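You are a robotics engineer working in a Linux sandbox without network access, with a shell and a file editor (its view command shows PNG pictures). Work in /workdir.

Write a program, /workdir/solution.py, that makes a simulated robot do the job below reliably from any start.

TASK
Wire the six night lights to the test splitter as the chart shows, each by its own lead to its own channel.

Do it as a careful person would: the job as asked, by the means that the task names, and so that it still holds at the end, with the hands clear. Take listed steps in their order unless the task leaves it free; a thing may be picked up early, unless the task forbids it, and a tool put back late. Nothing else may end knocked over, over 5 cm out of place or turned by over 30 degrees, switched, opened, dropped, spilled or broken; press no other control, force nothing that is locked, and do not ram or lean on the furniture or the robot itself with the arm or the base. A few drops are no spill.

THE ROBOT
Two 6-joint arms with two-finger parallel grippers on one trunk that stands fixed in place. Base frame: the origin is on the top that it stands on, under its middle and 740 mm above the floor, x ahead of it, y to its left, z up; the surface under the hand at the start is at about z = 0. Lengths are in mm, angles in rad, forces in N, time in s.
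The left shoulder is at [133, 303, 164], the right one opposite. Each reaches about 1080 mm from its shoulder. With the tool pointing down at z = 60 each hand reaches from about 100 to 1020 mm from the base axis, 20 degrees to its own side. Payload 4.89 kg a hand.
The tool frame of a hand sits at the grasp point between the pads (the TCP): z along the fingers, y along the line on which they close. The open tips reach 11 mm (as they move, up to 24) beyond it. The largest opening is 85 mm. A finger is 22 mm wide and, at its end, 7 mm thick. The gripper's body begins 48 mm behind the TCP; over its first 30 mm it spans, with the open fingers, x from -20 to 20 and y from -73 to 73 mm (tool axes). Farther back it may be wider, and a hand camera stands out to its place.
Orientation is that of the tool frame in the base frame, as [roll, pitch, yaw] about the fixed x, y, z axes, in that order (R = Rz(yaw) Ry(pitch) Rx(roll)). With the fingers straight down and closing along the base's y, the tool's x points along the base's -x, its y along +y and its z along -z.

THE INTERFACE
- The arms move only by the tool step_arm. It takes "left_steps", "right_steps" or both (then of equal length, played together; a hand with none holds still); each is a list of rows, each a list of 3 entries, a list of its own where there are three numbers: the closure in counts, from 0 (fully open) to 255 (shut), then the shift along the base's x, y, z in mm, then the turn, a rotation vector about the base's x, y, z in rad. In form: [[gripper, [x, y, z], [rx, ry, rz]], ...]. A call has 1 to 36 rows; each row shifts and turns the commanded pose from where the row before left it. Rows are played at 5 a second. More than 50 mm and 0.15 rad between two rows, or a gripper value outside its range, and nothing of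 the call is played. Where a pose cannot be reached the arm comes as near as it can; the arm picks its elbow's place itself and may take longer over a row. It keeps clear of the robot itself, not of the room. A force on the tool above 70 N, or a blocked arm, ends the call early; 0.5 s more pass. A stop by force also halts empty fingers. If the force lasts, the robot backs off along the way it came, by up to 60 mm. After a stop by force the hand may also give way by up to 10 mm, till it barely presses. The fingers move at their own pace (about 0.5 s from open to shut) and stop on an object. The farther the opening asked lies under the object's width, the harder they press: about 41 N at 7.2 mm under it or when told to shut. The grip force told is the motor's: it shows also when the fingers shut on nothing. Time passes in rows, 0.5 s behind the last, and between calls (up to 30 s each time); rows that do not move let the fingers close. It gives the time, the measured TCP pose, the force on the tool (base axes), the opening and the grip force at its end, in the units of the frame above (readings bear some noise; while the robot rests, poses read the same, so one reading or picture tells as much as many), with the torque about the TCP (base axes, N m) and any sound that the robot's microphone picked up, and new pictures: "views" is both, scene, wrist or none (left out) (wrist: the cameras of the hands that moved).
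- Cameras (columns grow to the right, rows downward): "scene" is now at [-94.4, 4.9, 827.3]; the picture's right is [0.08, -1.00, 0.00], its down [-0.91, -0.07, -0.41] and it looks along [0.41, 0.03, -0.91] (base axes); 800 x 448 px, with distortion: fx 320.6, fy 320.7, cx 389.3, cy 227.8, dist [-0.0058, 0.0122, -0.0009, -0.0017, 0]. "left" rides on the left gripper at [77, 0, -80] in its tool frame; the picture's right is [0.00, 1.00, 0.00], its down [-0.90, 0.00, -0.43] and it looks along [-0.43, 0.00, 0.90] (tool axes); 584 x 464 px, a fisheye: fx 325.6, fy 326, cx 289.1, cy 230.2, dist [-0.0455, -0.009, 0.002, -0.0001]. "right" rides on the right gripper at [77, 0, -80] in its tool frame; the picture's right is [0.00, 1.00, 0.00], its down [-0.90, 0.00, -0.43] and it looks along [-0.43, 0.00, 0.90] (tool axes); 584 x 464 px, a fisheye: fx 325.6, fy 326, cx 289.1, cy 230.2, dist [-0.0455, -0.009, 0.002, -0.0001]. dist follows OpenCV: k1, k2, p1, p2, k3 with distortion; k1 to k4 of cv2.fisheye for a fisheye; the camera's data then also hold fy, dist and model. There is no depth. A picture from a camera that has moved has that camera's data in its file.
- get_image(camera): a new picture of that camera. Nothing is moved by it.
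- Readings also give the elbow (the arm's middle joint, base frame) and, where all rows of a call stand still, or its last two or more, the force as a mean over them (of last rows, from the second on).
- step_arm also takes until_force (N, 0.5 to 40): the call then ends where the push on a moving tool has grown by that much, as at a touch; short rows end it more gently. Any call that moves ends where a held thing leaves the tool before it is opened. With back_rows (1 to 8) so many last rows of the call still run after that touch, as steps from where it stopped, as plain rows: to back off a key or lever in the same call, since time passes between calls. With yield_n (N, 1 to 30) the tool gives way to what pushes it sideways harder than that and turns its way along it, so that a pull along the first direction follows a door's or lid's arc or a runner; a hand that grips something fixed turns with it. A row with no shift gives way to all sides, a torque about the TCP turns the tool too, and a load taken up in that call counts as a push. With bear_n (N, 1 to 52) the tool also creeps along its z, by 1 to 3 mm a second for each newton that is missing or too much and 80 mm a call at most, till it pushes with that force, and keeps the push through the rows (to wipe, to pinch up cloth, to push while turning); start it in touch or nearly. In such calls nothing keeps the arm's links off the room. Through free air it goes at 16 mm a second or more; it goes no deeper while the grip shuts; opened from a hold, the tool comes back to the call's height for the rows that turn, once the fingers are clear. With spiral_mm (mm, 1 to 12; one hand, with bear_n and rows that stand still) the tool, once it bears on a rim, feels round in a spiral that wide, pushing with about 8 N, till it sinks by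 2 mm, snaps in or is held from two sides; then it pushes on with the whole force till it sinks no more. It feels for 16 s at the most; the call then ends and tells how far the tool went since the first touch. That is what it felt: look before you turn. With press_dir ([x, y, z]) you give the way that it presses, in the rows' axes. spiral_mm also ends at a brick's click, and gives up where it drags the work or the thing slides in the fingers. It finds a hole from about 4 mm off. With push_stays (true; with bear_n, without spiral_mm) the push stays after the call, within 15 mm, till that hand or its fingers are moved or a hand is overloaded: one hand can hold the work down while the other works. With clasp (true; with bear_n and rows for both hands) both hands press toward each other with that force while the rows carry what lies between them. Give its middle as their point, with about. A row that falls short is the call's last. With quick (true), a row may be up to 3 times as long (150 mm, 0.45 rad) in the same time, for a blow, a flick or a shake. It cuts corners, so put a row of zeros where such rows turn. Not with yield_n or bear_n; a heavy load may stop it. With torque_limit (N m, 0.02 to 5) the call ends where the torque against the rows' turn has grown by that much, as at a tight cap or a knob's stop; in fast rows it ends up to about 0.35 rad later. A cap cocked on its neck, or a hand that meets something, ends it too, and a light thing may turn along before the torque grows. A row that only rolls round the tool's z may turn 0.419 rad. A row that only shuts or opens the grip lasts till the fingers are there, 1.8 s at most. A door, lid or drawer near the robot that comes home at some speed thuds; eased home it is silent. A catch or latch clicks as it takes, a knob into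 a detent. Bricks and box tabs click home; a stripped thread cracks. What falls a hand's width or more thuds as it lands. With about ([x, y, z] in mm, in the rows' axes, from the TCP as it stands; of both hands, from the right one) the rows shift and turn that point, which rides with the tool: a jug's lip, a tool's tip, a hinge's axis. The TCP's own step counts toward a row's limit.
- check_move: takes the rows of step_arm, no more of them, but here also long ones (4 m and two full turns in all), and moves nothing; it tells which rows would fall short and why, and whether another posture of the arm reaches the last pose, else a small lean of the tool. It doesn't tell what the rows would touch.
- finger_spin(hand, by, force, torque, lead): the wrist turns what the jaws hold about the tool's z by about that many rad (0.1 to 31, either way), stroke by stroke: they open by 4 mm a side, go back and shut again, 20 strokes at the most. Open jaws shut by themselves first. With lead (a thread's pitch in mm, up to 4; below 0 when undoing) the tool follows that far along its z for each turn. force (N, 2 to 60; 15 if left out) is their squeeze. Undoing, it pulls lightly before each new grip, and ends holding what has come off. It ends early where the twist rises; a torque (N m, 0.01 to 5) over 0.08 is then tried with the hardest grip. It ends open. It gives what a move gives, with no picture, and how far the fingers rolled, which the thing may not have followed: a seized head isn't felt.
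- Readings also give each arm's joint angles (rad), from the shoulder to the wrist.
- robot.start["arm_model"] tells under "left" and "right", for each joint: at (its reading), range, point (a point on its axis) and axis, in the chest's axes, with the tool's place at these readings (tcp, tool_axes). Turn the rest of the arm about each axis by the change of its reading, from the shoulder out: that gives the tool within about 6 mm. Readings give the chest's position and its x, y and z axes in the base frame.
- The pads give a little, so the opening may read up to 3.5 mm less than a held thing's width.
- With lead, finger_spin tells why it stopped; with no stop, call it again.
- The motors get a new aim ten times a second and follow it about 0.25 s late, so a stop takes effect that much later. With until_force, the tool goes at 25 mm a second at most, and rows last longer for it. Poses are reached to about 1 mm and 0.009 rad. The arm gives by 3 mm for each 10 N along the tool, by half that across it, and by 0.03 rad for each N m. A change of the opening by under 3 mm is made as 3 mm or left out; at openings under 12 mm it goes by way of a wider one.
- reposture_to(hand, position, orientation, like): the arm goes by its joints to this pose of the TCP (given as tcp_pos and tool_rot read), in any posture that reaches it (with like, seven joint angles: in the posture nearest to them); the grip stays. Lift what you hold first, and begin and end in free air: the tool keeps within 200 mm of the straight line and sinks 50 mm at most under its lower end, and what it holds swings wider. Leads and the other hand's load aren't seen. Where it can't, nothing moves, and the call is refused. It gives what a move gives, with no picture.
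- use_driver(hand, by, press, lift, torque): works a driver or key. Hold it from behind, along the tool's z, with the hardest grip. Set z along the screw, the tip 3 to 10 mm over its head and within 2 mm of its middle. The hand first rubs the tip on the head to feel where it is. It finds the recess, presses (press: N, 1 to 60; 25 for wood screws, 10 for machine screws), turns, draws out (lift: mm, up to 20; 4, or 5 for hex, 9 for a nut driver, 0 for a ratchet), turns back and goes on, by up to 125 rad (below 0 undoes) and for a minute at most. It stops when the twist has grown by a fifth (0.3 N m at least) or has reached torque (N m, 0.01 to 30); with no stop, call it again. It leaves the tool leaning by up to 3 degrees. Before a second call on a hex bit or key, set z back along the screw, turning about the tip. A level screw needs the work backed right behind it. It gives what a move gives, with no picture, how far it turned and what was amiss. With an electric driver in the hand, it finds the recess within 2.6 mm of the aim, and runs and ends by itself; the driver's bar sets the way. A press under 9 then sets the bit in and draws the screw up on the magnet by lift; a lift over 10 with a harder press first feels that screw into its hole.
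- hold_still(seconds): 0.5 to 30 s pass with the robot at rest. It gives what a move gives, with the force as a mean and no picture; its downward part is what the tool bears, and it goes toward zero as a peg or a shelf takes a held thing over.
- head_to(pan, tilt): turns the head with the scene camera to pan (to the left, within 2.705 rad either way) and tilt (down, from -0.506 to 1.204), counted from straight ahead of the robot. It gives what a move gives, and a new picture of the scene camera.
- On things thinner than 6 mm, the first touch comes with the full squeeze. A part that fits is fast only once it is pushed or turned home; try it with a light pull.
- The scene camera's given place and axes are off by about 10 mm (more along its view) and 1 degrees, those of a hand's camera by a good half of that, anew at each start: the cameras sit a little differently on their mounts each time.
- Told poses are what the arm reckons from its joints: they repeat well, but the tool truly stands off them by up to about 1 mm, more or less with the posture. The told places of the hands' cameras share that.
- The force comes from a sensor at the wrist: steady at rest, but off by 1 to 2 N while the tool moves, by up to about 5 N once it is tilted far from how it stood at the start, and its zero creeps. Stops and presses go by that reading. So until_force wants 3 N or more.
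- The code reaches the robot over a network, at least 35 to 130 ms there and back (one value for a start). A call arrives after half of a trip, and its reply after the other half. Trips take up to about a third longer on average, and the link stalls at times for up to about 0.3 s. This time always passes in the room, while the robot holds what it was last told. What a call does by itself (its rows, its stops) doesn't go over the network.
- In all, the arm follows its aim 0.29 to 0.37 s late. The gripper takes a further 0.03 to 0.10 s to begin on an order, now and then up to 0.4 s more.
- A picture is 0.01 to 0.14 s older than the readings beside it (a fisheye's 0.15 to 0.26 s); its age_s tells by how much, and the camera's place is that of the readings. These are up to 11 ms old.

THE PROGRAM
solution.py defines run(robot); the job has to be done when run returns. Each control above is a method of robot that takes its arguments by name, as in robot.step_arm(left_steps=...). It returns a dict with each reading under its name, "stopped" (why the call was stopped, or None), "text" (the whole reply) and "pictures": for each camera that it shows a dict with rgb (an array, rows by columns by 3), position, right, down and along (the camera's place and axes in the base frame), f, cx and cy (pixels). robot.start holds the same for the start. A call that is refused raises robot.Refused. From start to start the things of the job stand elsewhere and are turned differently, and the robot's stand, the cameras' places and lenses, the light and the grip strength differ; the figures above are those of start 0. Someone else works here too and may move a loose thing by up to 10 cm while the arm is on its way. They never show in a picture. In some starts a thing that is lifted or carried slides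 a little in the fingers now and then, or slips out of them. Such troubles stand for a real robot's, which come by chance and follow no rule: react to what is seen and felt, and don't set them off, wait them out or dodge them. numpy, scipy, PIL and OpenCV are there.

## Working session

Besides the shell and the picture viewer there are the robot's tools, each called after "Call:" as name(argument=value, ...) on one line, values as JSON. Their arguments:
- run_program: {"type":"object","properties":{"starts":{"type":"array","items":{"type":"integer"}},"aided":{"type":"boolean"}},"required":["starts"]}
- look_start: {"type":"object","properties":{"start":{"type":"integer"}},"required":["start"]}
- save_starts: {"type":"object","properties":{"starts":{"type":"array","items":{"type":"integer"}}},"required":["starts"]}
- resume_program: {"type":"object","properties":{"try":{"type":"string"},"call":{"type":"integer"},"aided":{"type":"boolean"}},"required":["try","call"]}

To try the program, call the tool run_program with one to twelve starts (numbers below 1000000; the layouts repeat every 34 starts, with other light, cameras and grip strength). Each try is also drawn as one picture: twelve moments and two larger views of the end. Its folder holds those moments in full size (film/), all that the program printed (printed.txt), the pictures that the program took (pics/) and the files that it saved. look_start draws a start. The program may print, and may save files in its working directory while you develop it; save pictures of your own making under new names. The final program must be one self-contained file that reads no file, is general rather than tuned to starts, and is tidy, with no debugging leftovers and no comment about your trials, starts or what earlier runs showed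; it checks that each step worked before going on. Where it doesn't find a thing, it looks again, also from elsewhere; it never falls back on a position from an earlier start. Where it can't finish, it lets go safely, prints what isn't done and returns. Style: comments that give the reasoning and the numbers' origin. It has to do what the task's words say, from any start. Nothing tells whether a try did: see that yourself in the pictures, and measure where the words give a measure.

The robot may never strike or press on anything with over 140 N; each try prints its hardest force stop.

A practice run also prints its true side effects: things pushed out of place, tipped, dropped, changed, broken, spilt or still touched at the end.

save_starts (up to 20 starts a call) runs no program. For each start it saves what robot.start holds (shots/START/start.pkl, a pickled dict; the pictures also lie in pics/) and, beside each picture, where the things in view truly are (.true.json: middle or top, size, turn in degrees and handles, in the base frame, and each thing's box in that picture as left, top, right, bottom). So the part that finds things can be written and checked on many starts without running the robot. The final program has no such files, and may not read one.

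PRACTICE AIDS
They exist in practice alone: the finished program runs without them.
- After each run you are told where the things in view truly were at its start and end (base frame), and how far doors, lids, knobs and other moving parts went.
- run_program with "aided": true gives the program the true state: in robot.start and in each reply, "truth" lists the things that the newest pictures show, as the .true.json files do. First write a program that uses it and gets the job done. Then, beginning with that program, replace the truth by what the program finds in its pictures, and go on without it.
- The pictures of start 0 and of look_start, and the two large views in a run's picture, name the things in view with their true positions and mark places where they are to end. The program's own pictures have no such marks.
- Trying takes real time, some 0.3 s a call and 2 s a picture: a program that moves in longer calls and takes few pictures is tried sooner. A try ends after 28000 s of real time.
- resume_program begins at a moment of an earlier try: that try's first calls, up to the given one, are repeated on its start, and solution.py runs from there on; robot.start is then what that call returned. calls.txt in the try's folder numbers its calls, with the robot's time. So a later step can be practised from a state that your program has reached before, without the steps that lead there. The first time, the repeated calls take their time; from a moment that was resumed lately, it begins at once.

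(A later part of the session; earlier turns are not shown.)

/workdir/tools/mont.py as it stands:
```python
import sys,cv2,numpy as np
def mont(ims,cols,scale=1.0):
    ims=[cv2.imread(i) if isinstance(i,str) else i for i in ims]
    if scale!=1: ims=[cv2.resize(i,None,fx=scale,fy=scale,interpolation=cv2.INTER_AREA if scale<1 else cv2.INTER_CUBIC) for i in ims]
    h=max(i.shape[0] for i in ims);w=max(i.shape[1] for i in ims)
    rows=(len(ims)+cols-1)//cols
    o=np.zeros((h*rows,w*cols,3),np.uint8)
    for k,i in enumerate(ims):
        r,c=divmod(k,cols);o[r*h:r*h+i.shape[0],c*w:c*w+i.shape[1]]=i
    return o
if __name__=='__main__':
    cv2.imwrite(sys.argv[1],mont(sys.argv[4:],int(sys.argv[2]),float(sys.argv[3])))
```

Call:
run_program(starts=[374,375,376,377,378,379,380,381,383,386,387,404])

```text
start 374: the program ran to its end; ended at 928 s after 332 calls; force stops 0; side effects: none; picture: runs/051_start374/film.png
truly, at the start (base frame, mm): black lead middle [301.0, 2.0, 2.0]; black flat plug middle [300.0, 119.0, 6.0], turned 171.0 degrees; black round plug middle [339.0, 113.0, 6.0], turned 171.0 degrees; red lead middle [84.0, 177.0, 2.0]; red flat plug middle [71.0, 293.0, 6.0], turned 176.0 degrees; red round plug middle [111.0, 291.0, 6.0], turned 176.0 degrees; blue lead middle [298.0, -212.0, 2.0]; blue flat plug middle [302.0, -95.0, 6.0], turned 169.0 degrees; blue round plug middle [341.0, -103.0, 6.0], turned 168.0 degrees; yellow lead middle [191.0, -189.0, 2.0]; yellow flat plug middle [161.0, -76.0, 6.0], turned -175.0 degrees; yellow round plug middle [201.0, -72.0, 6.0], turned -175.0 degrees; white lead middle [219.0, 77.0, 2.0]; white flat plug middle [193.0, 191.0, 6.0], turned -177.0 degrees; white round plug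 middle [233.0, 193.0, 6.0], turned -177.0 degrees; green lead middle [324.0, 220.0, 2.0]
truly, at the end (base frame, mm): black lead middle [307.0, 274.0, 14.0]; black flat plug middle [380.0, 128.0, 33.0], turned 87.0 degrees; black round plug middle [381.0, 418.0, 33.0], turned -89.0 degrees; red lead middle [287.0, 214.0, 16.0]; red flat plug middle [381.0, 96.0, 33.0], turned 89.0 degrees; red round plug middle [381.0, 325.0, 33.0], turned -90.0 degrees; blue lead middle [282.0, 217.0, 12.0]; blue flat plug middle [381.0, 158.0, 33.0], turned 89.0 degrees; blue round plug middle [381.0, 232.0, 33.0], turned 90.0 degrees; yellow lead middle [270.0, -20.0, 12.0]; yellow flat plug middle [381.0, 34.0, 33.0], turned 89.0 degrees; yellow round plug middle [381.0, -72.0, 33.0], turned 90.0 degrees; white lead middle [275.0, -79.0, 15.0]; white flat plug middle [381.0, 3.0, 33.0], turned 90.0 degrees; white round plug middle [381.0, -165.0, 33.0], turned 90.0 degrees; green lead middle [317.0, -98.0, 15.0]
All six lights are wired.

start 375: the program ran to its end; ended at 871 s after 322 calls; force stops 0; side effects: none; picture: runs/051_start375/film.png
truly, at the start (base frame, mm): black lead middle [309.0, 411.0, 2.0]; black flat plug middle [317.0, 528.0, 6.0], turned 166.0 degrees; black round plug middle [356.0, 518.0, 6.0], turned 166.0 degrees; red lead middle [160.0, 619.0, 2.0]; red flat plug middle [173.0, 736.0, 6.0], turned 164.0 degrees; red round plug middle [211.0, 725.0, 6.0], turned 164.0 degrees; blue lead middle [410.0, 143.0, 2.0]; blue flat plug middle [368.0, 251.0, 6.0], turned -166.0 degrees; blue round plug middle [407.0, 261.0, 6.0], turned -166.0 degrees; yellow lead middle [172.0, 178.0, 2.0]; yellow flat plug middle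 [203.0, 291.0, 6.0], turned 155.0 degrees; yellow round plug middle [240.0, 274.0, 6.0], turned 155.0 degrees; white lead middle [236.0, 357.0, 3.0]; white flat plug middle [191.0, 455.0, 6.0], turned -164.0 degrees; white round plug middle [229.0, 466.0, 6.0], turned -164.0 degrees; green lead middle [342.0, 615.0, 2.0]
truly, at the end (base frame, mm): black lead middle [357.0, 622.0, 17.0]; black flat plug middle [431.0, 477.0, 33.0], turned 89.0 degrees; red lead middle [335.0, 565.0, 25.0]; red flat plug middle [431.0, 445.0, 33.0], turned 90.0 degrees; red round plug middle [431.0, 675.0, 33.0], turned -91.0 degrees; blue lead middle [321.0, 550.0, 23.0]; blue flat plug middle [431.0, 507.0, 33.0], turned 90.0 degrees; blue round plug middle [431.0, 582.0, 33.0], turned -90.0 degrees; yellow lead middle [320.0, 337.0, 12.0]; yellow flat plug middle [431.0, 384.0, 33.0], turned 89.0 degrees; yellow round plug middle [431.0, 278.0, 33.0], turned 90.0 degrees; white lead middle [395.0, 269.0, 22.0]; white flat plug middle [431.0, 353.0, 33.0], turned -90.0 degrees; white round plug middle [431.0, 185.0, 33.0], turned -90.0 degrees; green lead middle [368.0, 254.0, 13.0]; green flat plug middle [431.0, 414.0, 33.0], turned 92.0 degrees
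All six lights are wired.

start 376: the program ran to its end; ended at 929 s after 333 calls; force stops 0; side effects: none; picture: runs/051_start376/film.png
truly, at the start (base frame, mm): black lead middle [406.0, 329.0, 2.0]; black flat plug middle [362.0, 437.0, 6.0], turned -168.0 degrees; black round plug middle [401.0, 446.0, 6.0], turned -168.0 degrees; red lead middle [221.0, 566.0, 2.0]; red flat plug middle [200.0, 681.0, 6.0], turned -179.0 degrees; red round plug middle [240.0, 681.0, 6.0], turned -179.0 degrees; blue lead middle [285.0, 77.0, 4.0]; blue flat plug middle [329.0, 185.0, 6.0], turned 149.0 degrees; blue round plug middle [363.0, 164.0, 6.0], turned 148.0 degrees; yellow lead middle [231.0, 131.0, 2.0]; yellow flat plug middle [154.0, 220.0, 6.0], turned -149.0 degrees; yellow round plug middle [189.0, 240.0, 6.0], turned -149.0 degrees; white lead middle [307.0, 336.0, 2.0]; white flat plug middle [227.0, 421.0, 6.0], turned -147.0 degrees; white round plug middle [260.0, 443.0, 6.0], turned -147.0 degrees; green lead middle [327.0, 467.0, 3.0]
truly, at the end (base frame, mm): black lead middle [357.0, 523.0, 16.0]; black flat plug middle [430.0, 377.0, 32.0], turned 88.0 degrees; black round plug middle [431.0, 668.0, 33.0], turned -89.0 degrees; red lead middle [335.0, 464.0, 24.0]; red flat plug middle [431.0, 345.0, 33.0], turned 90.0 degrees; red round plug middle [431.0, 575.0, 33.0], turned -90.0 degrees; blue lead middle [320.0, 453.0, 21.0]; blue flat plug middle [431.0, 407.0, 33.0], turned 90.0 degrees; blue round plug middle [431.0, 482.0, 33.0], turned -90.0 degrees; yellow lead middle [320.0, 233.0, 13.0]; yellow flat plug middle [431.0, 283.0, 33.0], turned 90.0 degrees; yellow round plug middle [431.0, 178.0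, 33.0], turned 90.0 degrees; white lead middle [325.0, 168.0, 13.0]; white flat plug middle [431.0, 252.0, 33.0], turned 93.0 degrees; white round plug middle [431.0, 85.0, 33.0], turned 90.0 degrees; green lead middle [377.0, 155.0, 17.0]
All six lights are wired.

start 377: the program ran to its end; ended at 899 s after 333 calls; force stops 0; side effects: none; picture: runs/051_start377/film.png
truly, at the start (base frame, mm): black lead middle [334.0, 1.0, 2.0]; black flat plug middle [321.0, 105.0, 6.0], turned 167.0 degrees; black round plug middle [359.0, 96.0, 6.0], turned 167.0 degrees; red lead middle [223.0, 258.0, 2.0]; red flat plug middle [186.0, 369.0, 6.0], turned -171.0 degrees; red round plug middle [225.0, 376.0, 6.0], turned -171.0 degrees; blue lead middle [411.0, -173.0, 2.0]; blue flat plug middle [361.0, -70.0, 6.0], turned -157.0 degrees; blue round plug middle [398.0, -55.0, 6.0], turned -157.0 degrees; yellow lead middle [256.0, -170.0, 2.0]; yellow flat plug middle [244.0, -54.0, 6.0], turned 176.0 degrees; yellow round plug middle [284.0, -56.0, 6.0], turned 176.0 degrees; white lead middle [282.0, 91.0, 2.0]; white flat plug middle [290.0, 202.0, 6.0], turned 178.0 degrees; white round plug middle [330.0, 201.0, 6.0], turned 178.0 degrees; green lead middle [399.0, 278.0, 2.0]
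truly, at the end (base frame, mm): black lead middle [356.0, 311.0, 27.0]; black flat plug middle [431.0, 177.0, 33.0], turned -91.0 degrees; black round plug middle [431.0, 468.0, 33.0], turned 89.0 degrees; red lead middle [347.0, 267.0, 28.0]; red flat plug middle [431.0, 146.0, 33.0], turned -90.0 degrees; red round plug middle [431.0, 375.0, 33.0], turned 90.0 degrees; blue lead middle [320.0, 252.0, 21.0]; blue flat plug middle [431.0, 208.0, 33.0], turned 88.0 degrees; blue round plug middle [431.0, 282.0, 33.0], turned -90.0 degrees; yellow lead middle [320.0, 35.0, 14.0]; yellow flat plug middle [431.0, 84.0, 33.0], turned 90.0 degrees; yellow round plug middle [431.0, -22.0, 33.0], turned 90.0 degrees; white lead middle [326.0, -21.0, 14.0]; white flat plug middle [431.0, 52.0, 33.0], turned 92.0 degrees; white round plug middle [431.0, -115.0, 33.0], turned 90.0 degrees; green lead middle [370.0, -45.0, 15.0]
All six lights are wired.

start 378: the program ran to its end; ended at 1392 s after 524 calls; force stops 1, the hardest at 70 N; side effects: none; picture: runs/051_start378/film.png
truly, at the start (base frame, mm): black lead middle [336.0, 398.0, 2.0]; black flat plug middle [280.0, 500.0, 6.0], turned -161.0 degrees; black round plug middle [318.0, 513.0, 6.0], turned -161.0 degrees; red lead middle [61.0, 611.0, 2.0]; red flat plug middle [54.0, 727.0, 6.0], turned 173.0 degrees; red round plug middle [94.0, 723.0, 6.0], turned 173.0 degrees; blue lead middle [348.0, 190.0, 2.0]; blue flat plug middle [331.0, 306.0, 6.0], turned 178.0 degrees; blue round plug middle [371.0, 305.0, 6.0], turned 178.0 degrees; yellow lead middle [240.0, 205.0, 2.0]; yellow flat plug middle [163.0, 293.0, 6.0], turned -149.0 degrees; yellow round plug middle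 [197.0, 314.0, 6.0], turned -149.0 degrees; white lead middle [212.0, 382.0, 2.0]; white flat plug middle [189.0, 499.0, 6.0], turned 167.0 degrees; white round plug middle [228.0, 490.0, 6.0], turned 167.0 degrees; green lead middle [358.0, 631.0, 2.0]
truly, at the end (base frame, mm): black lead middle [311.0, 665.0, 17.0]; black flat plug middle [381.0, 526.0, 33.0], turned 91.0 degrees; black round plug middle [381.0, 818.0, 33.0], turned -90.0 degrees; red lead middle [302.0, 617.0, 11.0]; red flat plug middle [381.0, 495.0, 33.0], turned 90.0 degrees; red round plug middle [381.0, 725.0, 33.0], turned 90.0 degrees; blue lead middle [271.0, 582.0, 18.0]; blue flat plug middle [381.0, 558.0, 33.0], turned 90.0 degrees; blue round plug middle [381.0, 632.0, 33.0], turned -90.0 degrees; yellow lead middle [299.0, 359.0, 14.0]; yellow flat plug middle [381.0, 434.0, 33.0], turned 90.0 degrees; yellow round plug middle [381.0, 328.0, 33.0], turned 90.0 degrees; white lead middle [278.0, 309.0, 19.0]; white flat plug middle [381.0, 403.0, 33.0], turned -90.0 degrees; white round plug middle [381.0, 235.0, 33.0], turned 90.0 degrees; green lead middle [317.0, 303.0, 15.0]
Trying again: the blue flat plug didn't go in.
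All six lights are wired.

start 379: the program ran to its end; ended at 815 s after 291 calls; force stops 0; side effects: none; picture: runs/051_start379/film.png
truly, at the start (base frame, mm): black lead middle [386.0, 291.0, 2.0]; black flat plug middle [329.0, 393.0, 6.0], turned -160.0 degrees; black round plug middle [366.0, 406.0, 6.0], turned -160.0 degrees; red lead middle [254.0, 548.0, 2.0]; red flat plug middle [189.0, 645.0, 6.0], turned -156.0 degrees; red round plug middle [225.0, 661.0, 6.0], turned -156.0 degrees; blue lead middle [334.0, -6.0, 2.0]; blue flat plug middle [325.0, 110.0, 6.0], turned 166.0 degrees; blue round plug middle [364.0, 101.0, 6.0], turned 166.0 degrees; yellow lead middle [254.0, 45.0, 2.0]; yellow flat plug middle [247.0, 162.0, 6.0], turned 174.0 degrees; yellow round plug middle [287.0, 157.0, 6.0], turned 174.0 degrees; white lead middle [316.0, 278.0, 2.0]; white flat plug middle [234.0, 361.0, 6.0], turned -145.0 degrees; white round plug middle [267.0, 384.0, 6.0], turned -145.0 degrees; green lead middle [414.0, 541.0, 2.0]
truly, at the end (base frame, mm): black lead middle [356.0, 523.0, 18.0]; black flat plug middle [431.0, 377.0, 33.0], turned 88.0 degrees; red lead middle [332.0, 459.0, 35.0]; red flat plug middle [431.0, 346.0, 33.0], turned -91.0 degrees; red round plug middle [431.0, 575.0, 33.0], turned -90.0 degrees; blue lead middle [326.0, 469.0, 26.0]; blue flat plug middle [431.0, 408.0, 33.0], turned 90.0 degrees; blue round plug middle [431.0, 482.0, 33.0], turned -90.0 degrees; yellow lead middle [320.0, 227.0, 13.0]; yellow flat plug middle [431.0, 284.0, 33.0], turned 90.0 degrees; yellow round plug middle [431.0, 178.0, 33.0], turned 90.0 degrees; white lead middle [325.0, 171.0, 15.0];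 white flat plug middle [431.0, 253.0, 33.0], turned 90.0 degrees; white round plug middle [431.0, 85.0, 33.0], turned 90.0 degrees; green lead middle [367.0, 153.0, 16.0]; green flat plug middle [431.0, 314.0, 33.0], turned 92.0 degrees
All six lights are wired.

start 380: the program ran to its end; ended at 757 s after 269 calls; force stops 0; side effects: none; picture: runs/051_start380/film.png
truly, at the start (base frame, mm): black lead middle [336.0, 26.0, 2.0]; black flat plug middle [335.0, 96.0, 6.0], turned 151.0 degrees; black round plug middle [370.0, 77.0, 6.0], turned 151.0 degrees; red lead middle [246.0, 298.0, 3.0]; red flat plug middle [162.0, 356.0, 6.0], turned -172.0 degrees; red round plug middle [201.0, 362.0, 6.0], turned -172.0 degrees; blue lead middle [346.0, -131.0, 2.0]; blue flat plug middle [314.0, -19.0, 6.0], turned -174.0 degrees; blue round plug middle [353.0, -14.0, 6.0], turned -174.0 degrees; yellow lead middle [270.0, -133.0, 2.0]; yellow flat plug middle [199.0, -40.0, 6.0], turned -152.0 degrees; yellow round plug middle [234.0, -21.0, 6.0], turned -152.0 degrees; white lead middle [205.0, 123.0, 2.0]; white flat plug middle [212.0, 239.0, 6.0], turned 167.0 degrees; white round plug middle [251.0, 230.0, 6.0], turned 166.0 degrees; green lead middle [368.0, 356.0, 2.0]
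truly, at the end (base frame, mm): black lead middle [380.0, 330.0, 28.0]; black flat plug middle [431.0, 177.0, 33.0], turned 88.0 degrees; black round plug middle [431.0, 468.0, 33.0], turned 90.0 degrees; red lead middle [404.0, 240.0, 32.0]; red flat plug middle [431.0, 146.0, 33.0], turned 90.0 degrees; red round plug middle [431.0, 375.0, 33.0], turned 90.0 degrees; blue lead middle [320.0, 250.0, 21.0]; blue flat plug middle [431.0, 208.0, 33.0], turned 90.0 degrees; blue round plug middle [431.0, 282.0, 33.0], turned -90.0 degrees; yellow lead middle [320.0, 34.0, 13.0]; yellow flat plug middle [431.0, 84.0, 33.0], turned 90.0 degrees; yellow round plug middle [431.0, -22.0, 33.0], turned 90.0 degrees; white lead middle [326.0, -29.0, 13.0]; white flat plug middle [431.0, 52.0, 33.0], turned 91.0 degrees; white round plug middle [431.0, -115.0, 33.0], turned 90.0 degrees; green lead middle [368.0, -48.0, 14.0]
All six lights are wired.

start 381: the program ran to its end; ended at 1044 s after 402 calls; force stops 0; side effects: none; picture: runs/051_start381/film.png
truly, at the start (base frame, mm): black lead middle [406.0, 330.0, 2.0]; black flat plug middle [347.0, 423.0, 6.0], turned -144.0 degrees; black round plug middle [379.0, 446.0, 6.0], turned -144.0 degrees; red lead middle [254.0, 536.0, 2.0]; red flat plug middle [235.0, 652.0, 6.0], turned 179.0 degrees; red round plug middle [275.0, 652.0, 6.0], turned 179.0 degrees; blue lead middle [366.0, 72.0, 2.0]; blue flat plug middle [329.0, 183.0, 6.0], turned -171.0 degrees; blue round plug middle [368.0, 189.0, 6.0], turned -171.0 degrees; yellow lead middle [214.0, 68.0, 2.0]; yellow flat plug middle [187.0, 182.0, 6.0], turned -177.0 degrees; yellow round plug middle [227.0, 185.0, 6.0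], turned -177.0 degrees; white lead middle [227.0, 270.0, 2.0]; white flat plug middle [189.0, 383.0, 6.0], turned 172.0 degrees; white round plug middle [229.0, 378.0, 6.0], turned 172.0 degrees; green lead middle [320.0, 516.0, 4.0]
truly, at the end (base frame, mm): black lead middle [372.0, 525.0, 12.0]; black flat plug middle [431.0, 377.0, 33.0], turned 89.0 degrees; black round plug middle [431.0, 668.0, 33.0], turned 90.0 degrees; red lead middle [336.0, 463.0, 15.0]; red flat plug middle [431.0, 345.0, 33.0], turned 90.0 degrees; red round plug middle [431.0, 575.0, 33.0], turned -89.0 degrees; blue lead middle [327.0, 435.0, 12.0]; blue flat plug middle [431.0, 408.0, 33.0], turned 89.0 degrees; blue round plug middle [431.0, 482.0, 33.0], turned 91.0 degrees; yellow lead middle [320.0, 226.0, 13.0]; yellow flat plug middle [431.0, 284.0, 33.0], turned 89.0 degrees; yellow round plug middle [431.0, 178.0, 33.0], turned 90.0 degrees; white lead middle [327.0, 154.0, 15.0]; white flat plug middle [431.0, 253.0, 34.0], turned 90.0 degrees; white round plug middle [431.0, 85.0, 32.0], turned 89.0 degrees; green lead middle [382.0, 156.0, 16.0]
Trying again: the green flat plug didn't go in.
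Trying again: the black round plug didn't go in.
All six lights are wired.

start 383: the program ran to its end; ended at 1028 s after 383 calls; force stops 0; side effects: none; picture: runs/051_start383/film.png
truly, at the start (base frame, mm): black lead middle [322.0, 263.0, 4.0]; black flat plug middle [358.0, 373.0, 6.0], turned 152.0 degrees; black round plug middle [393.0, 355.0, 6.0], turned 152.0 degrees; red lead middle [242.0, 536.0, 2.0]; red flat plug middle [189.0, 640.0, 6.0], turned -163.0 degrees; red round plug middle [227.0, 652.0, 6.0], turned -163.0 degrees; blue lead middle [345.0, -1.0, 2.0]; blue flat plug middle [342.0, 113.0, 6.0], turned 176.0 degrees; blue round plug middle [382.0, 111.0, 6.0], turned 176.0 degrees; yellow lead middle [259.0, -14.0, 3.0]; yellow flat plug middle [257.0, 94.0, 6.0], turned 172.0 degrees; yellow round plug middle [297.0, 89.0, 6.0], turned 172.0 degrees; white lead middle [292.0, 255.0, 4.0]; white flat plug middle [221.0, 346.0, 6.0], turned -155.0 degrees; white round plug middle [256.0, 366.0, 6.0], turned -154.0 degrees; green lead middle [329.0, 479.0, 2.0]
truly, at the end (base frame, mm): black lead middle [375.0, 525.0, 16.0]; black flat plug middle [431.0, 376.0, 32.0], turned 92.0 degrees; red lead middle [336.0, 457.0, 16.0]; red flat plug middle [431.0, 346.0, 33.0], turned 90.0 degrees; red round plug middle [431.0, 575.0, 33.0], turned -90.0 degrees; blue lead middle [341.0, 409.0, 13.0]; blue flat plug middle [431.0, 407.0, 33.0], turned 90.0 degrees; blue round plug middle [431.0, 482.0, 33.0], turned 90.0 degrees; yellow lead middle [323.0, 230.0, 17.0]; yellow flat plug middle [431.0, 283.0, 33.0], turned 90.0 degrees; yellow round plug middle [431.0, 178.0, 33.0], turned 90.0 degrees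; white lead middle [334.0, 156.0, 12.0]; white flat plug middle [431.0, 252.0, 33.0], turned 91.0 degrees; white round plug middle [431.0, 85.0, 33.0], turned 89.0 degrees; green lead middle [373.0, 157.0, 17.0]; green flat plug middle [430.0, 314.0, 34.0], turned 91.0 degrees
Trying again: the left arm was stopped: stopped in row 13 (left hand): the force on the tool changed by as much as was asked; the commanded pose now lies on the row's line, as far along as the tool got.
Trying again: the blue plug in the fingers is on edge.
Trying again: the blue plug in the fingers is on edge.
All six lights are wired.

start 386: the program ran to its end; ended at 913 s after 345 calls; force stops 0; side effects: none; picture: runs/051_start386/film.png
truly, at the start (base frame, mm): black lead middle [319.0, 261.0, 5.0]; black flat plug middle [358.0, 371.0, 7.0], turned 149.0 degrees; black round plug middle [395.0, 350.0, 6.0], turned 158.0 degrees; red lead middle [268.0, 513.0, 2.0]; red flat plug middle [192.0, 601.0, 6.0], turned -149.0 degrees; red round plug middle [226.0, 622.0, 6.0], turned -149.0 degrees; blue lead middle [369.0, 19.0, 2.0]; blue flat plug middle [365.0, 136.0, 6.0], turned 172.0 degrees; blue round plug middle [404.0, 131.0, 6.0], turned 172.0 degrees; yellow lead middle [204.0, 161.0, 2.0]; yellow flat plug middle [176.0, 274.0, 6.0], turned -176.0 degrees; yellow round plug middle [216.0, 277.0, 6.0], turned -176.0 degrees; white lead middle [333.0, 284.0, 3.0]; white flat plug middle [255.0, 370.0, 6.0], turned -151.0 degrees; white round plug middle [289.0, 393.0, 6.0], turned -147.0 degrees; green lead middle [360.0, 469.0, 2.0]
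truly, at the end (base frame, mm): black lead middle [361.0, 521.0, 19.0]; black flat plug middle [431.0, 377.0, 33.0], turned 88.0 degrees; red lead middle [333.0, 463.0, 17.0]; red flat plug middle [431.0, 346.0, 32.0], turned -91.0 degrees; red round plug middle [431.0, 575.0, 33.0], turned -90.0 degrees; blue lead middle [320.0, 455.0, 25.0]; blue flat plug middle [431.0, 407.0, 33.0], turned 90.0 degrees; blue round plug middle [431.0, 482.0, 33.0], turned -90.0 degrees; yellow lead middle [320.0, 231.0, 13.0]; yellow flat plug middle [431.0, 284.0, 33.0], turned 90.0 degrees; yellow round plug middle [431.0, 178.0, 33.0], turned 90.0 degrees; white lead middle [341.0, 190.0, 20.0]; white flat plug middle [431.0, 253.0, 33.0], turned -90.0 degrees; white round plug middle [431.0, 85.0, 33.0], turned -90.0 degrees; green lead middle [367.0, 153.0, 14.0]; green flat plug middle [431.0, 314.0, 33.0], turned 92.0 degrees
All six lights are wired.

start 387: the program ran to its end; ended at 1479 s after 541 calls; force stops 0; side effects: none; picture: runs/051_start387/film.png
truly, at the start (base frame, mm): black lead middle [313.0, 336.0, 2.0]; black flat plug middle [308.0, 453.0, 6.0], turned 173.0 degrees; black round plug middle [347.0, 448.0, 6.0], turned 173.0 degrees; red lead middle [49.0, 600.0, 2.0]; red flat plug middle [96.0, 707.0, 6.0], turned 146.0 degrees; red round plug middle [130.0, 685.0, 6.0], turned 146.0 degrees; blue lead middle [359.0, 133.0, 2.0]; blue flat plug middle [333.0, 245.0, 6.0], turned -174.0 degrees; blue round plug middle [370.0, 250.0, 6.0], turned -177.0 degrees; yellow lead middle [216.0, 110.0, 2.0]; yellow flat plug middle [230.0, 226.0, 6.0], turned 163.0 degrees; yellow round plug middle [268.0, 215.0, 6.0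], turned 163.0 degrees; white lead middle [177.0, 231.0, 2.0]; white flat plug middle [177.0, 347.0, 6.0], turned 170.0 degrees; white round plug middle [217.0, 340.0, 6.0], turned 170.0 degrees; green lead middle [281.0, 512.0, 2.0]
truly, at the end (base frame, mm): black lead middle [322.0, 565.0, 25.0]; black flat plug middle [381.0, 426.0, 32.0], turned -90.0 degrees; black round plug middle [381.0, 718.0, 33.0], turned 91.0 degrees; red lead middle [288.0, 507.0, 14.0]; red flat plug middle [381.0, 395.0, 33.0], turned 91.0 degrees; red round plug middle [381.0, 625.0, 33.0], turned -90.0 degrees; blue lead middle [270.0, 508.0, 22.0]; blue flat plug middle [381.0, 458.0, 33.0], turned 89.0 degrees; blue round plug middle [381.0, 532.0, 33.0], turned -90.0 degrees; yellow lead middle [295.0, 263.0, 14.0]; yellow flat plug middle [381.0, 334.0, 33.0], turned 90.0 degrees; yellow round plug middle [381.0, 228.0, 33.0], turned 91.0 degrees; white lead middle [275.0, 214.0, 18.0]; white flat plug middle [381.0, 302.0, 33.0], turned 91.0 degrees; white round plug middle [381.0, 135.0, 32.0], turned 89.0 degrees; green lead middle [344.0, 194.0, 21.0]
Trying again: a finger came down on something.
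Trying again: the fingers are 12.6 mm apart, not square on the blue lead.
All six lights are wired.

start 404: the program ran to its end; ended at 917 s after 326 calls; force stops 0; side effects: none; picture: runs/051_start404/film.png
truly, at the start (base frame, mm): black lead middle [342.0, 25.0, 2.0]; black flat plug middle [325.0, 123.0, 6.0], turned -177.0 degrees; black round plug middle [365.0, 126.0, 6.0], turned -177.0 degrees; red lead middle [275.0, 261.0, 4.0]; red flat plug middle [237.0, 370.0, 6.0], turned -170.0 degrees; red round plug middle [271.0, 379.0, 6.0], turned -176.0 degrees; blue lead middle [365.0, -166.0, 2.0]; blue flat plug middle [342.0, -52.0, 6.0], turned -178.0 degrees; blue round plug middle [382.0, -51.0, 6.0], turned -178.0 degrees; yellow lead middle [257.0, -183.0, 2.0]; yellow flat plug middle [223.0, -71.0, 6.0], turned -173.0 degrees; yellow round plug middle [263.0, -66.0, 6.0], turned -173.0 degrees; white lead middle [256.0, 2.0, 4.0]; white flat plug middle [208.0, 87.0, 6.0], turned 174.0 degrees; white round plug middle [248.0, 83.0, 6.0], turned 174.0 degrees; green lead middle [289.0, 269.0, 4.0]
truly, at the end (base frame, mm): black lead middle [357.0, 321.0, 17.0]; black flat plug middle [431.0, 176.0, 33.0], turned 92.0 degrees; black round plug middle [431.0, 468.0, 33.0], turned -90.0 degrees; red lead middle [344.0, 279.0, 14.0]; red flat plug middle [431.0, 145.0, 33.0], turned -90.0 degrees; red round plug middle [431.0, 375.0, 33.0], turned -90.0 degrees; blue lead middle [320.0, 248.0, 22.0]; blue flat plug middle [431.0, 208.0, 33.0], turned 90.0 degrees; blue round plug middle [431.0, 282.0, 33.0], turned -90.0 degrees; yellow lead middle [320.0, 30.0, 13.0]; yellow flat plug middle [431.0, 84.0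, 33.0], turned 90.0 degrees; yellow round plug middle [431.0, -22.0, 33.0], turned 90.0 degrees; white lead middle [348.0, -53.0, 15.0]; white flat plug middle [431.0, 52.0, 33.0], turned 90.0 degrees; white round plug middle [431.0, -115.0, 33.0], turned 90.0 degrees; green lead middle [376.0, -52.0, 17.0]
Trying again: the right arm was stopped: stopped in row 15 (right hand): the force on the tool changed by as much as was asked; the commanded pose now lies on the row's line, as far along as the tool got.
All six lights are wired.
```

```bash
cd /workdir; cmp solution.py old/final_051.py && echo same; ls runs | grep 051; cat tools/ends.py; python tools/ends.py v/m1.png runs/051_start374 runs/051_start375 runs/051_start376 runs/051_start377
```

```text
same
051_start374
051_start375
051_start376
051_start377
051_start378
051_start379
051_start380
051_start381
051_start383
051_start386
051_start387
051_start404
import sys,glob,cv2,numpy as np
sys.path.insert(0,'tools')
from mont import mont
ims=[]
for r in sys.argv[2:]:
    fs=sorted([f for f in glob.glob(f'runs/{r}/pics/*.png') if 'scene' not in f],key=lambda f:int(f.split('/')[-1].split('_')[0]))[-3:]
    for f in fs:
        i=cv2.imread(f)[40:330,40:544].copy()
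        cv2.putText(i,r[-8:]+' '+f.split('/')[-1],(5,15),0,0.5,(0,255,255),1)
        ims.append(i)
cv2.imwrite(sys.argv[1],mont(ims,3,1.0))Traceback (most recent call last):
  File "/workdir/tools/ends.py", line 11, in <module>
    cv2.imwrite(sys.argv[1],mont(ims,3,1.0))
                            ~~~~^^^^^^^^^^^
  File "/workdir/tools/mont.py", line 5, in mont
    h=max(i.shape[0] for i in ims);w=max(i.shape[1] for i in ims)
ValueError: max() iterable argument is empty
```

```bash
cd /workdir; python tools/ends.py v/m1.png 051_start374 051_start375 051_start376 051_start377; python tools/ends.py v/m2.png 051_start378 051_start379 051_start380 051_start381; python tools/ends.py v/m3.png 051_start383 051_start386 051_start387 051_start404
```

```text
(no output)
```

View /workdir/v/m1.png

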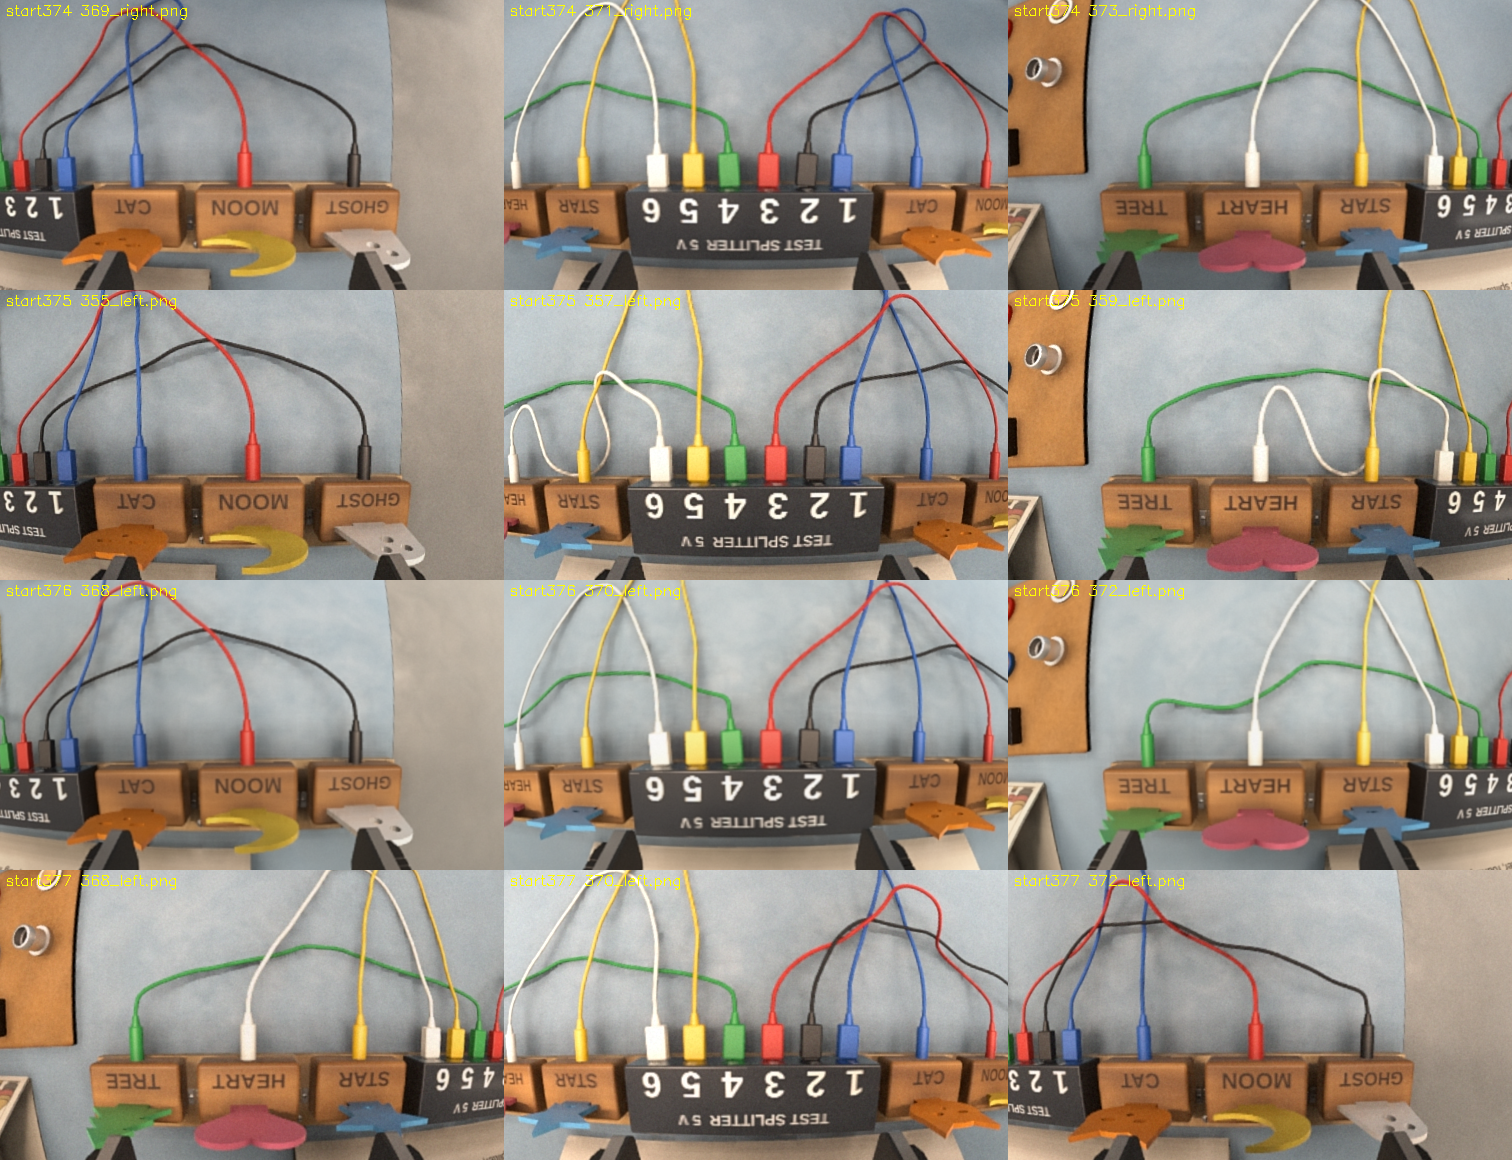

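View /workdir/v/m2.png

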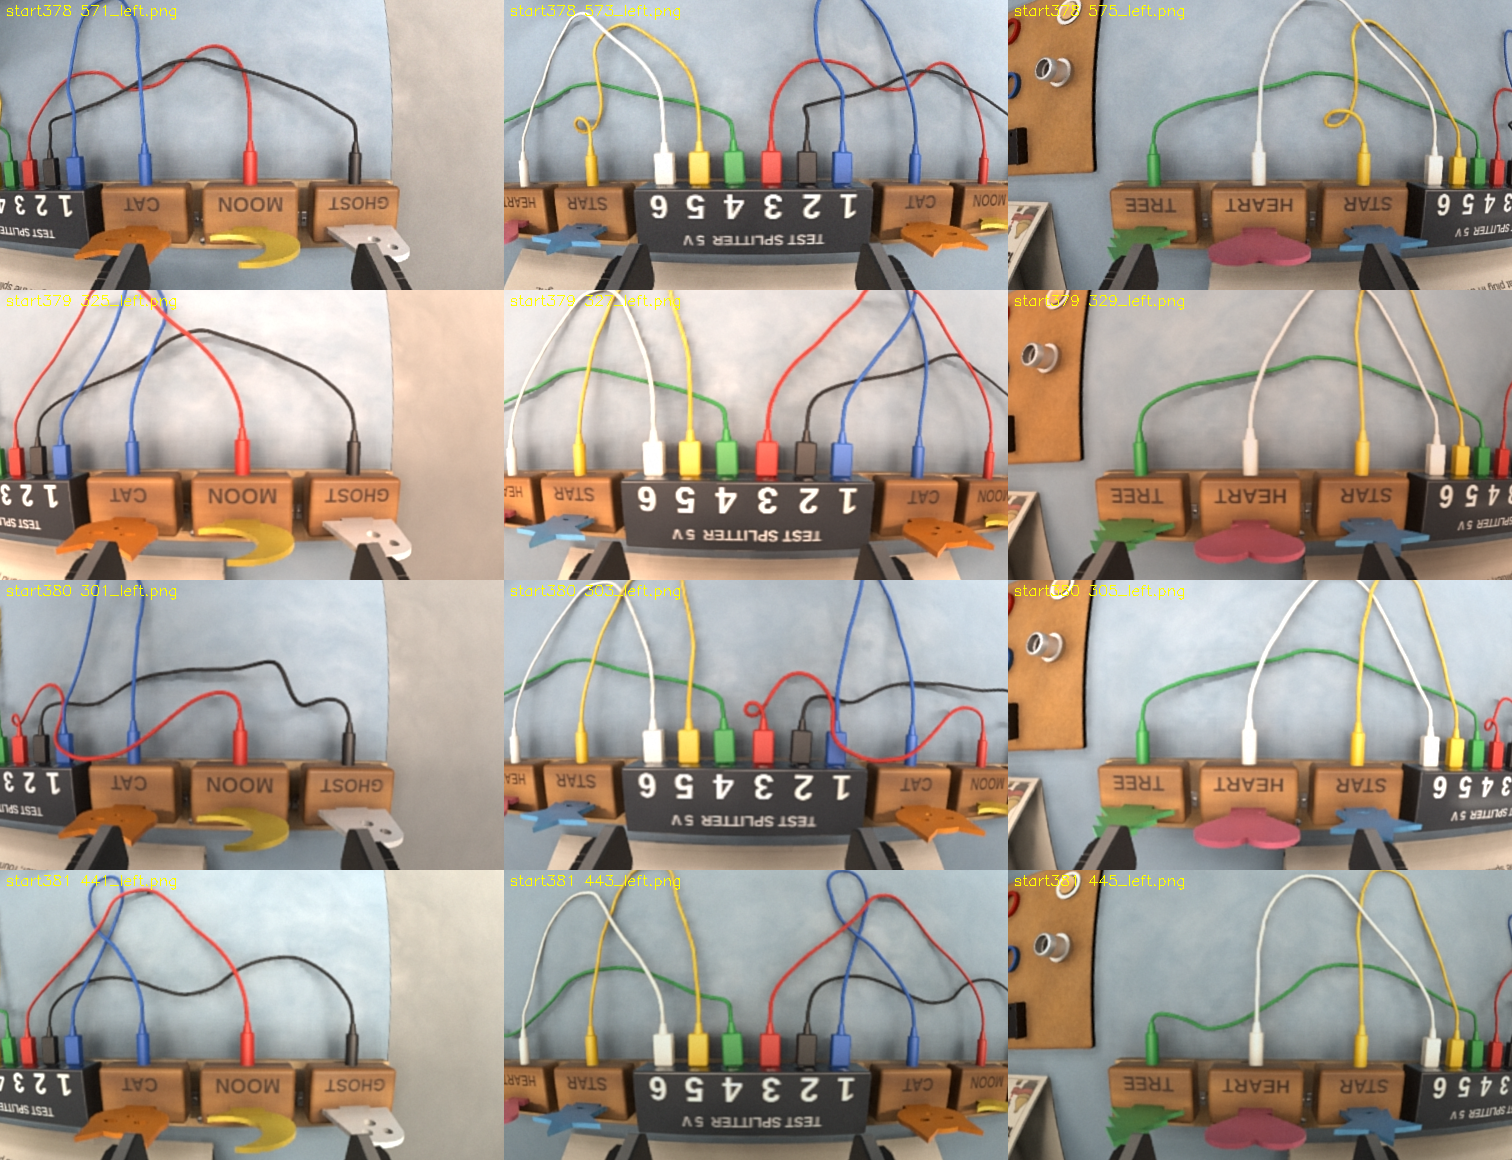

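View /workdir/v/m3.png

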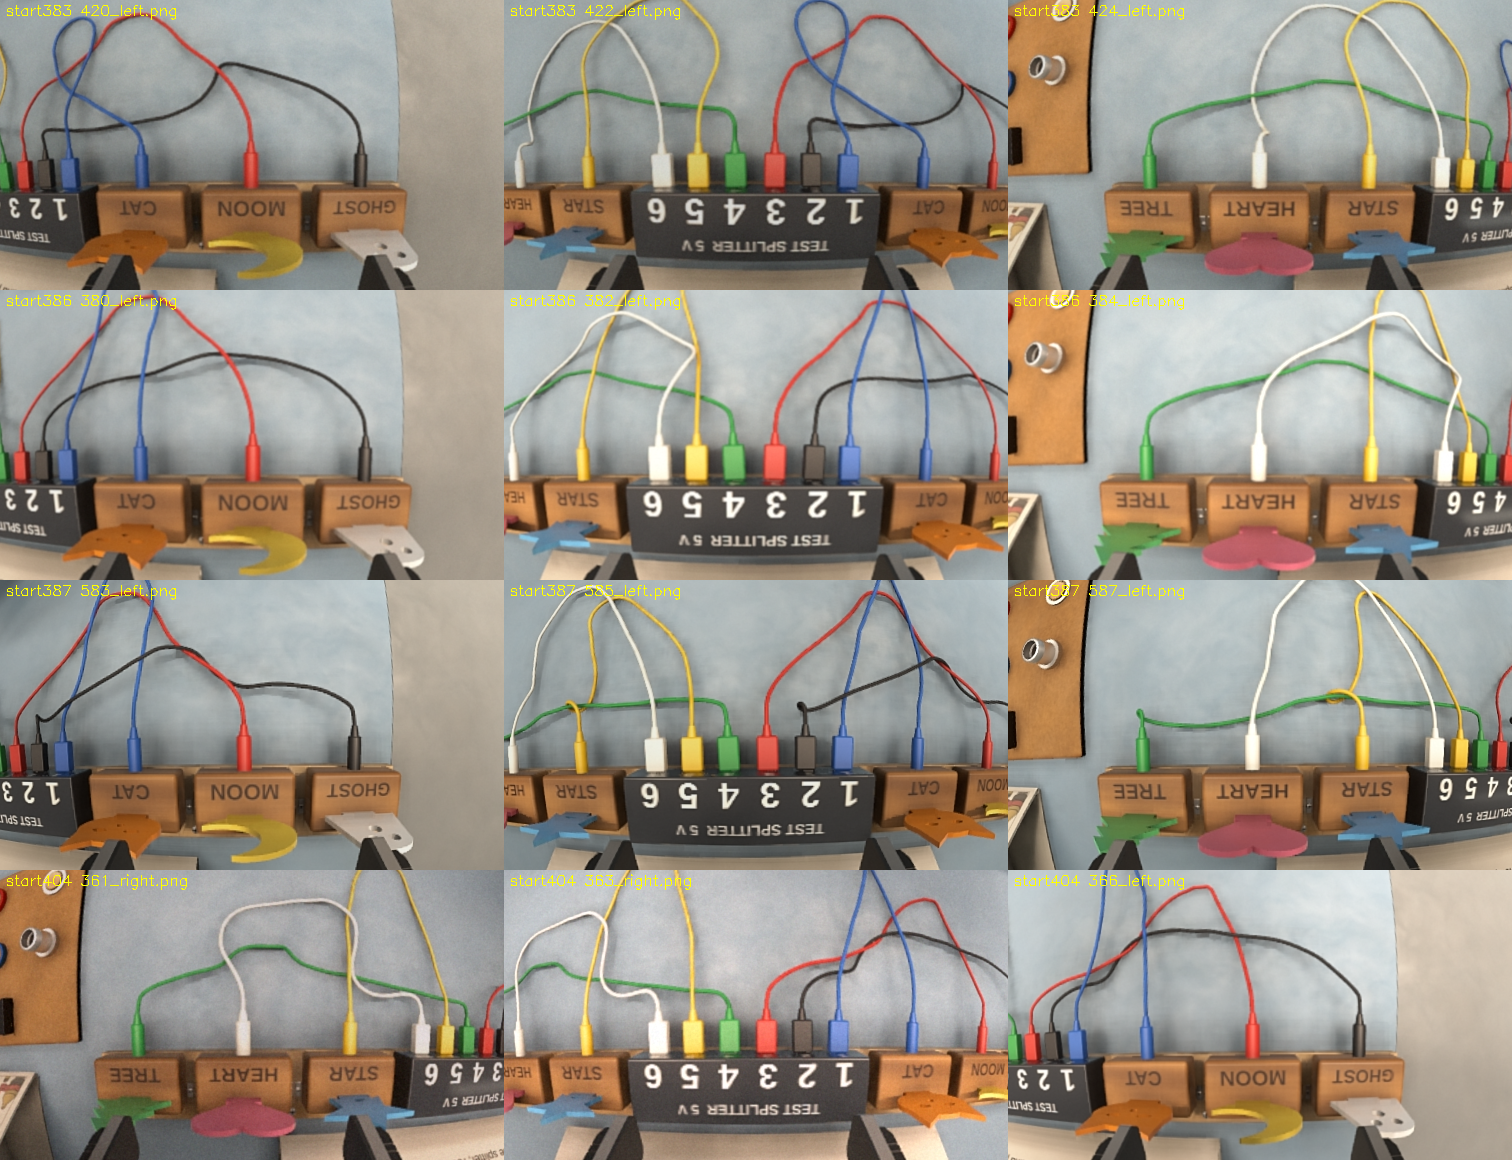

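```bash
cd /workdir; ls runs/051_start378; grep -n -i -B6 -A4 "stop" runs/051_start378/calls.txt | head -60; head -c 600 runs/051_start378/calls.txt
```

```text
calls.txt
film
film.png
pics
printed.txt
solution.py
1 5.6 s step_arm
2 10.2 s step_arm
3 11.4 s head_to
4 13.5 s check_move
5 19.7 s step_arm
6 22.4 s check_move
7 24.6 s step_arm
8 36.2 s step_arm
9 36.3 s check_move
10 42.9 s step_arm
11 49.6 s check_move
12 56.2 s step_arm
13 56.3 s check_move
14 56.8 s check_move
15 56.9 s check_move
16 63.7 s step_arm
17 65.9 s check_move
18 66.4 s check_move
19 68.1 s step_arm
20 70.1 s step_arm
21 71.5 s step_arm
22 81.1 s step_arm
23 88.3 s step_arm
24 89.3 s step_arm
25 90.9 s step_arm
26 92.3 s step_arm
27 93.7 s step_arm
28 93.8 s check_move
29 96.0 s step_arm
30 101.5 s check_move
31 101.8 s check_m
```

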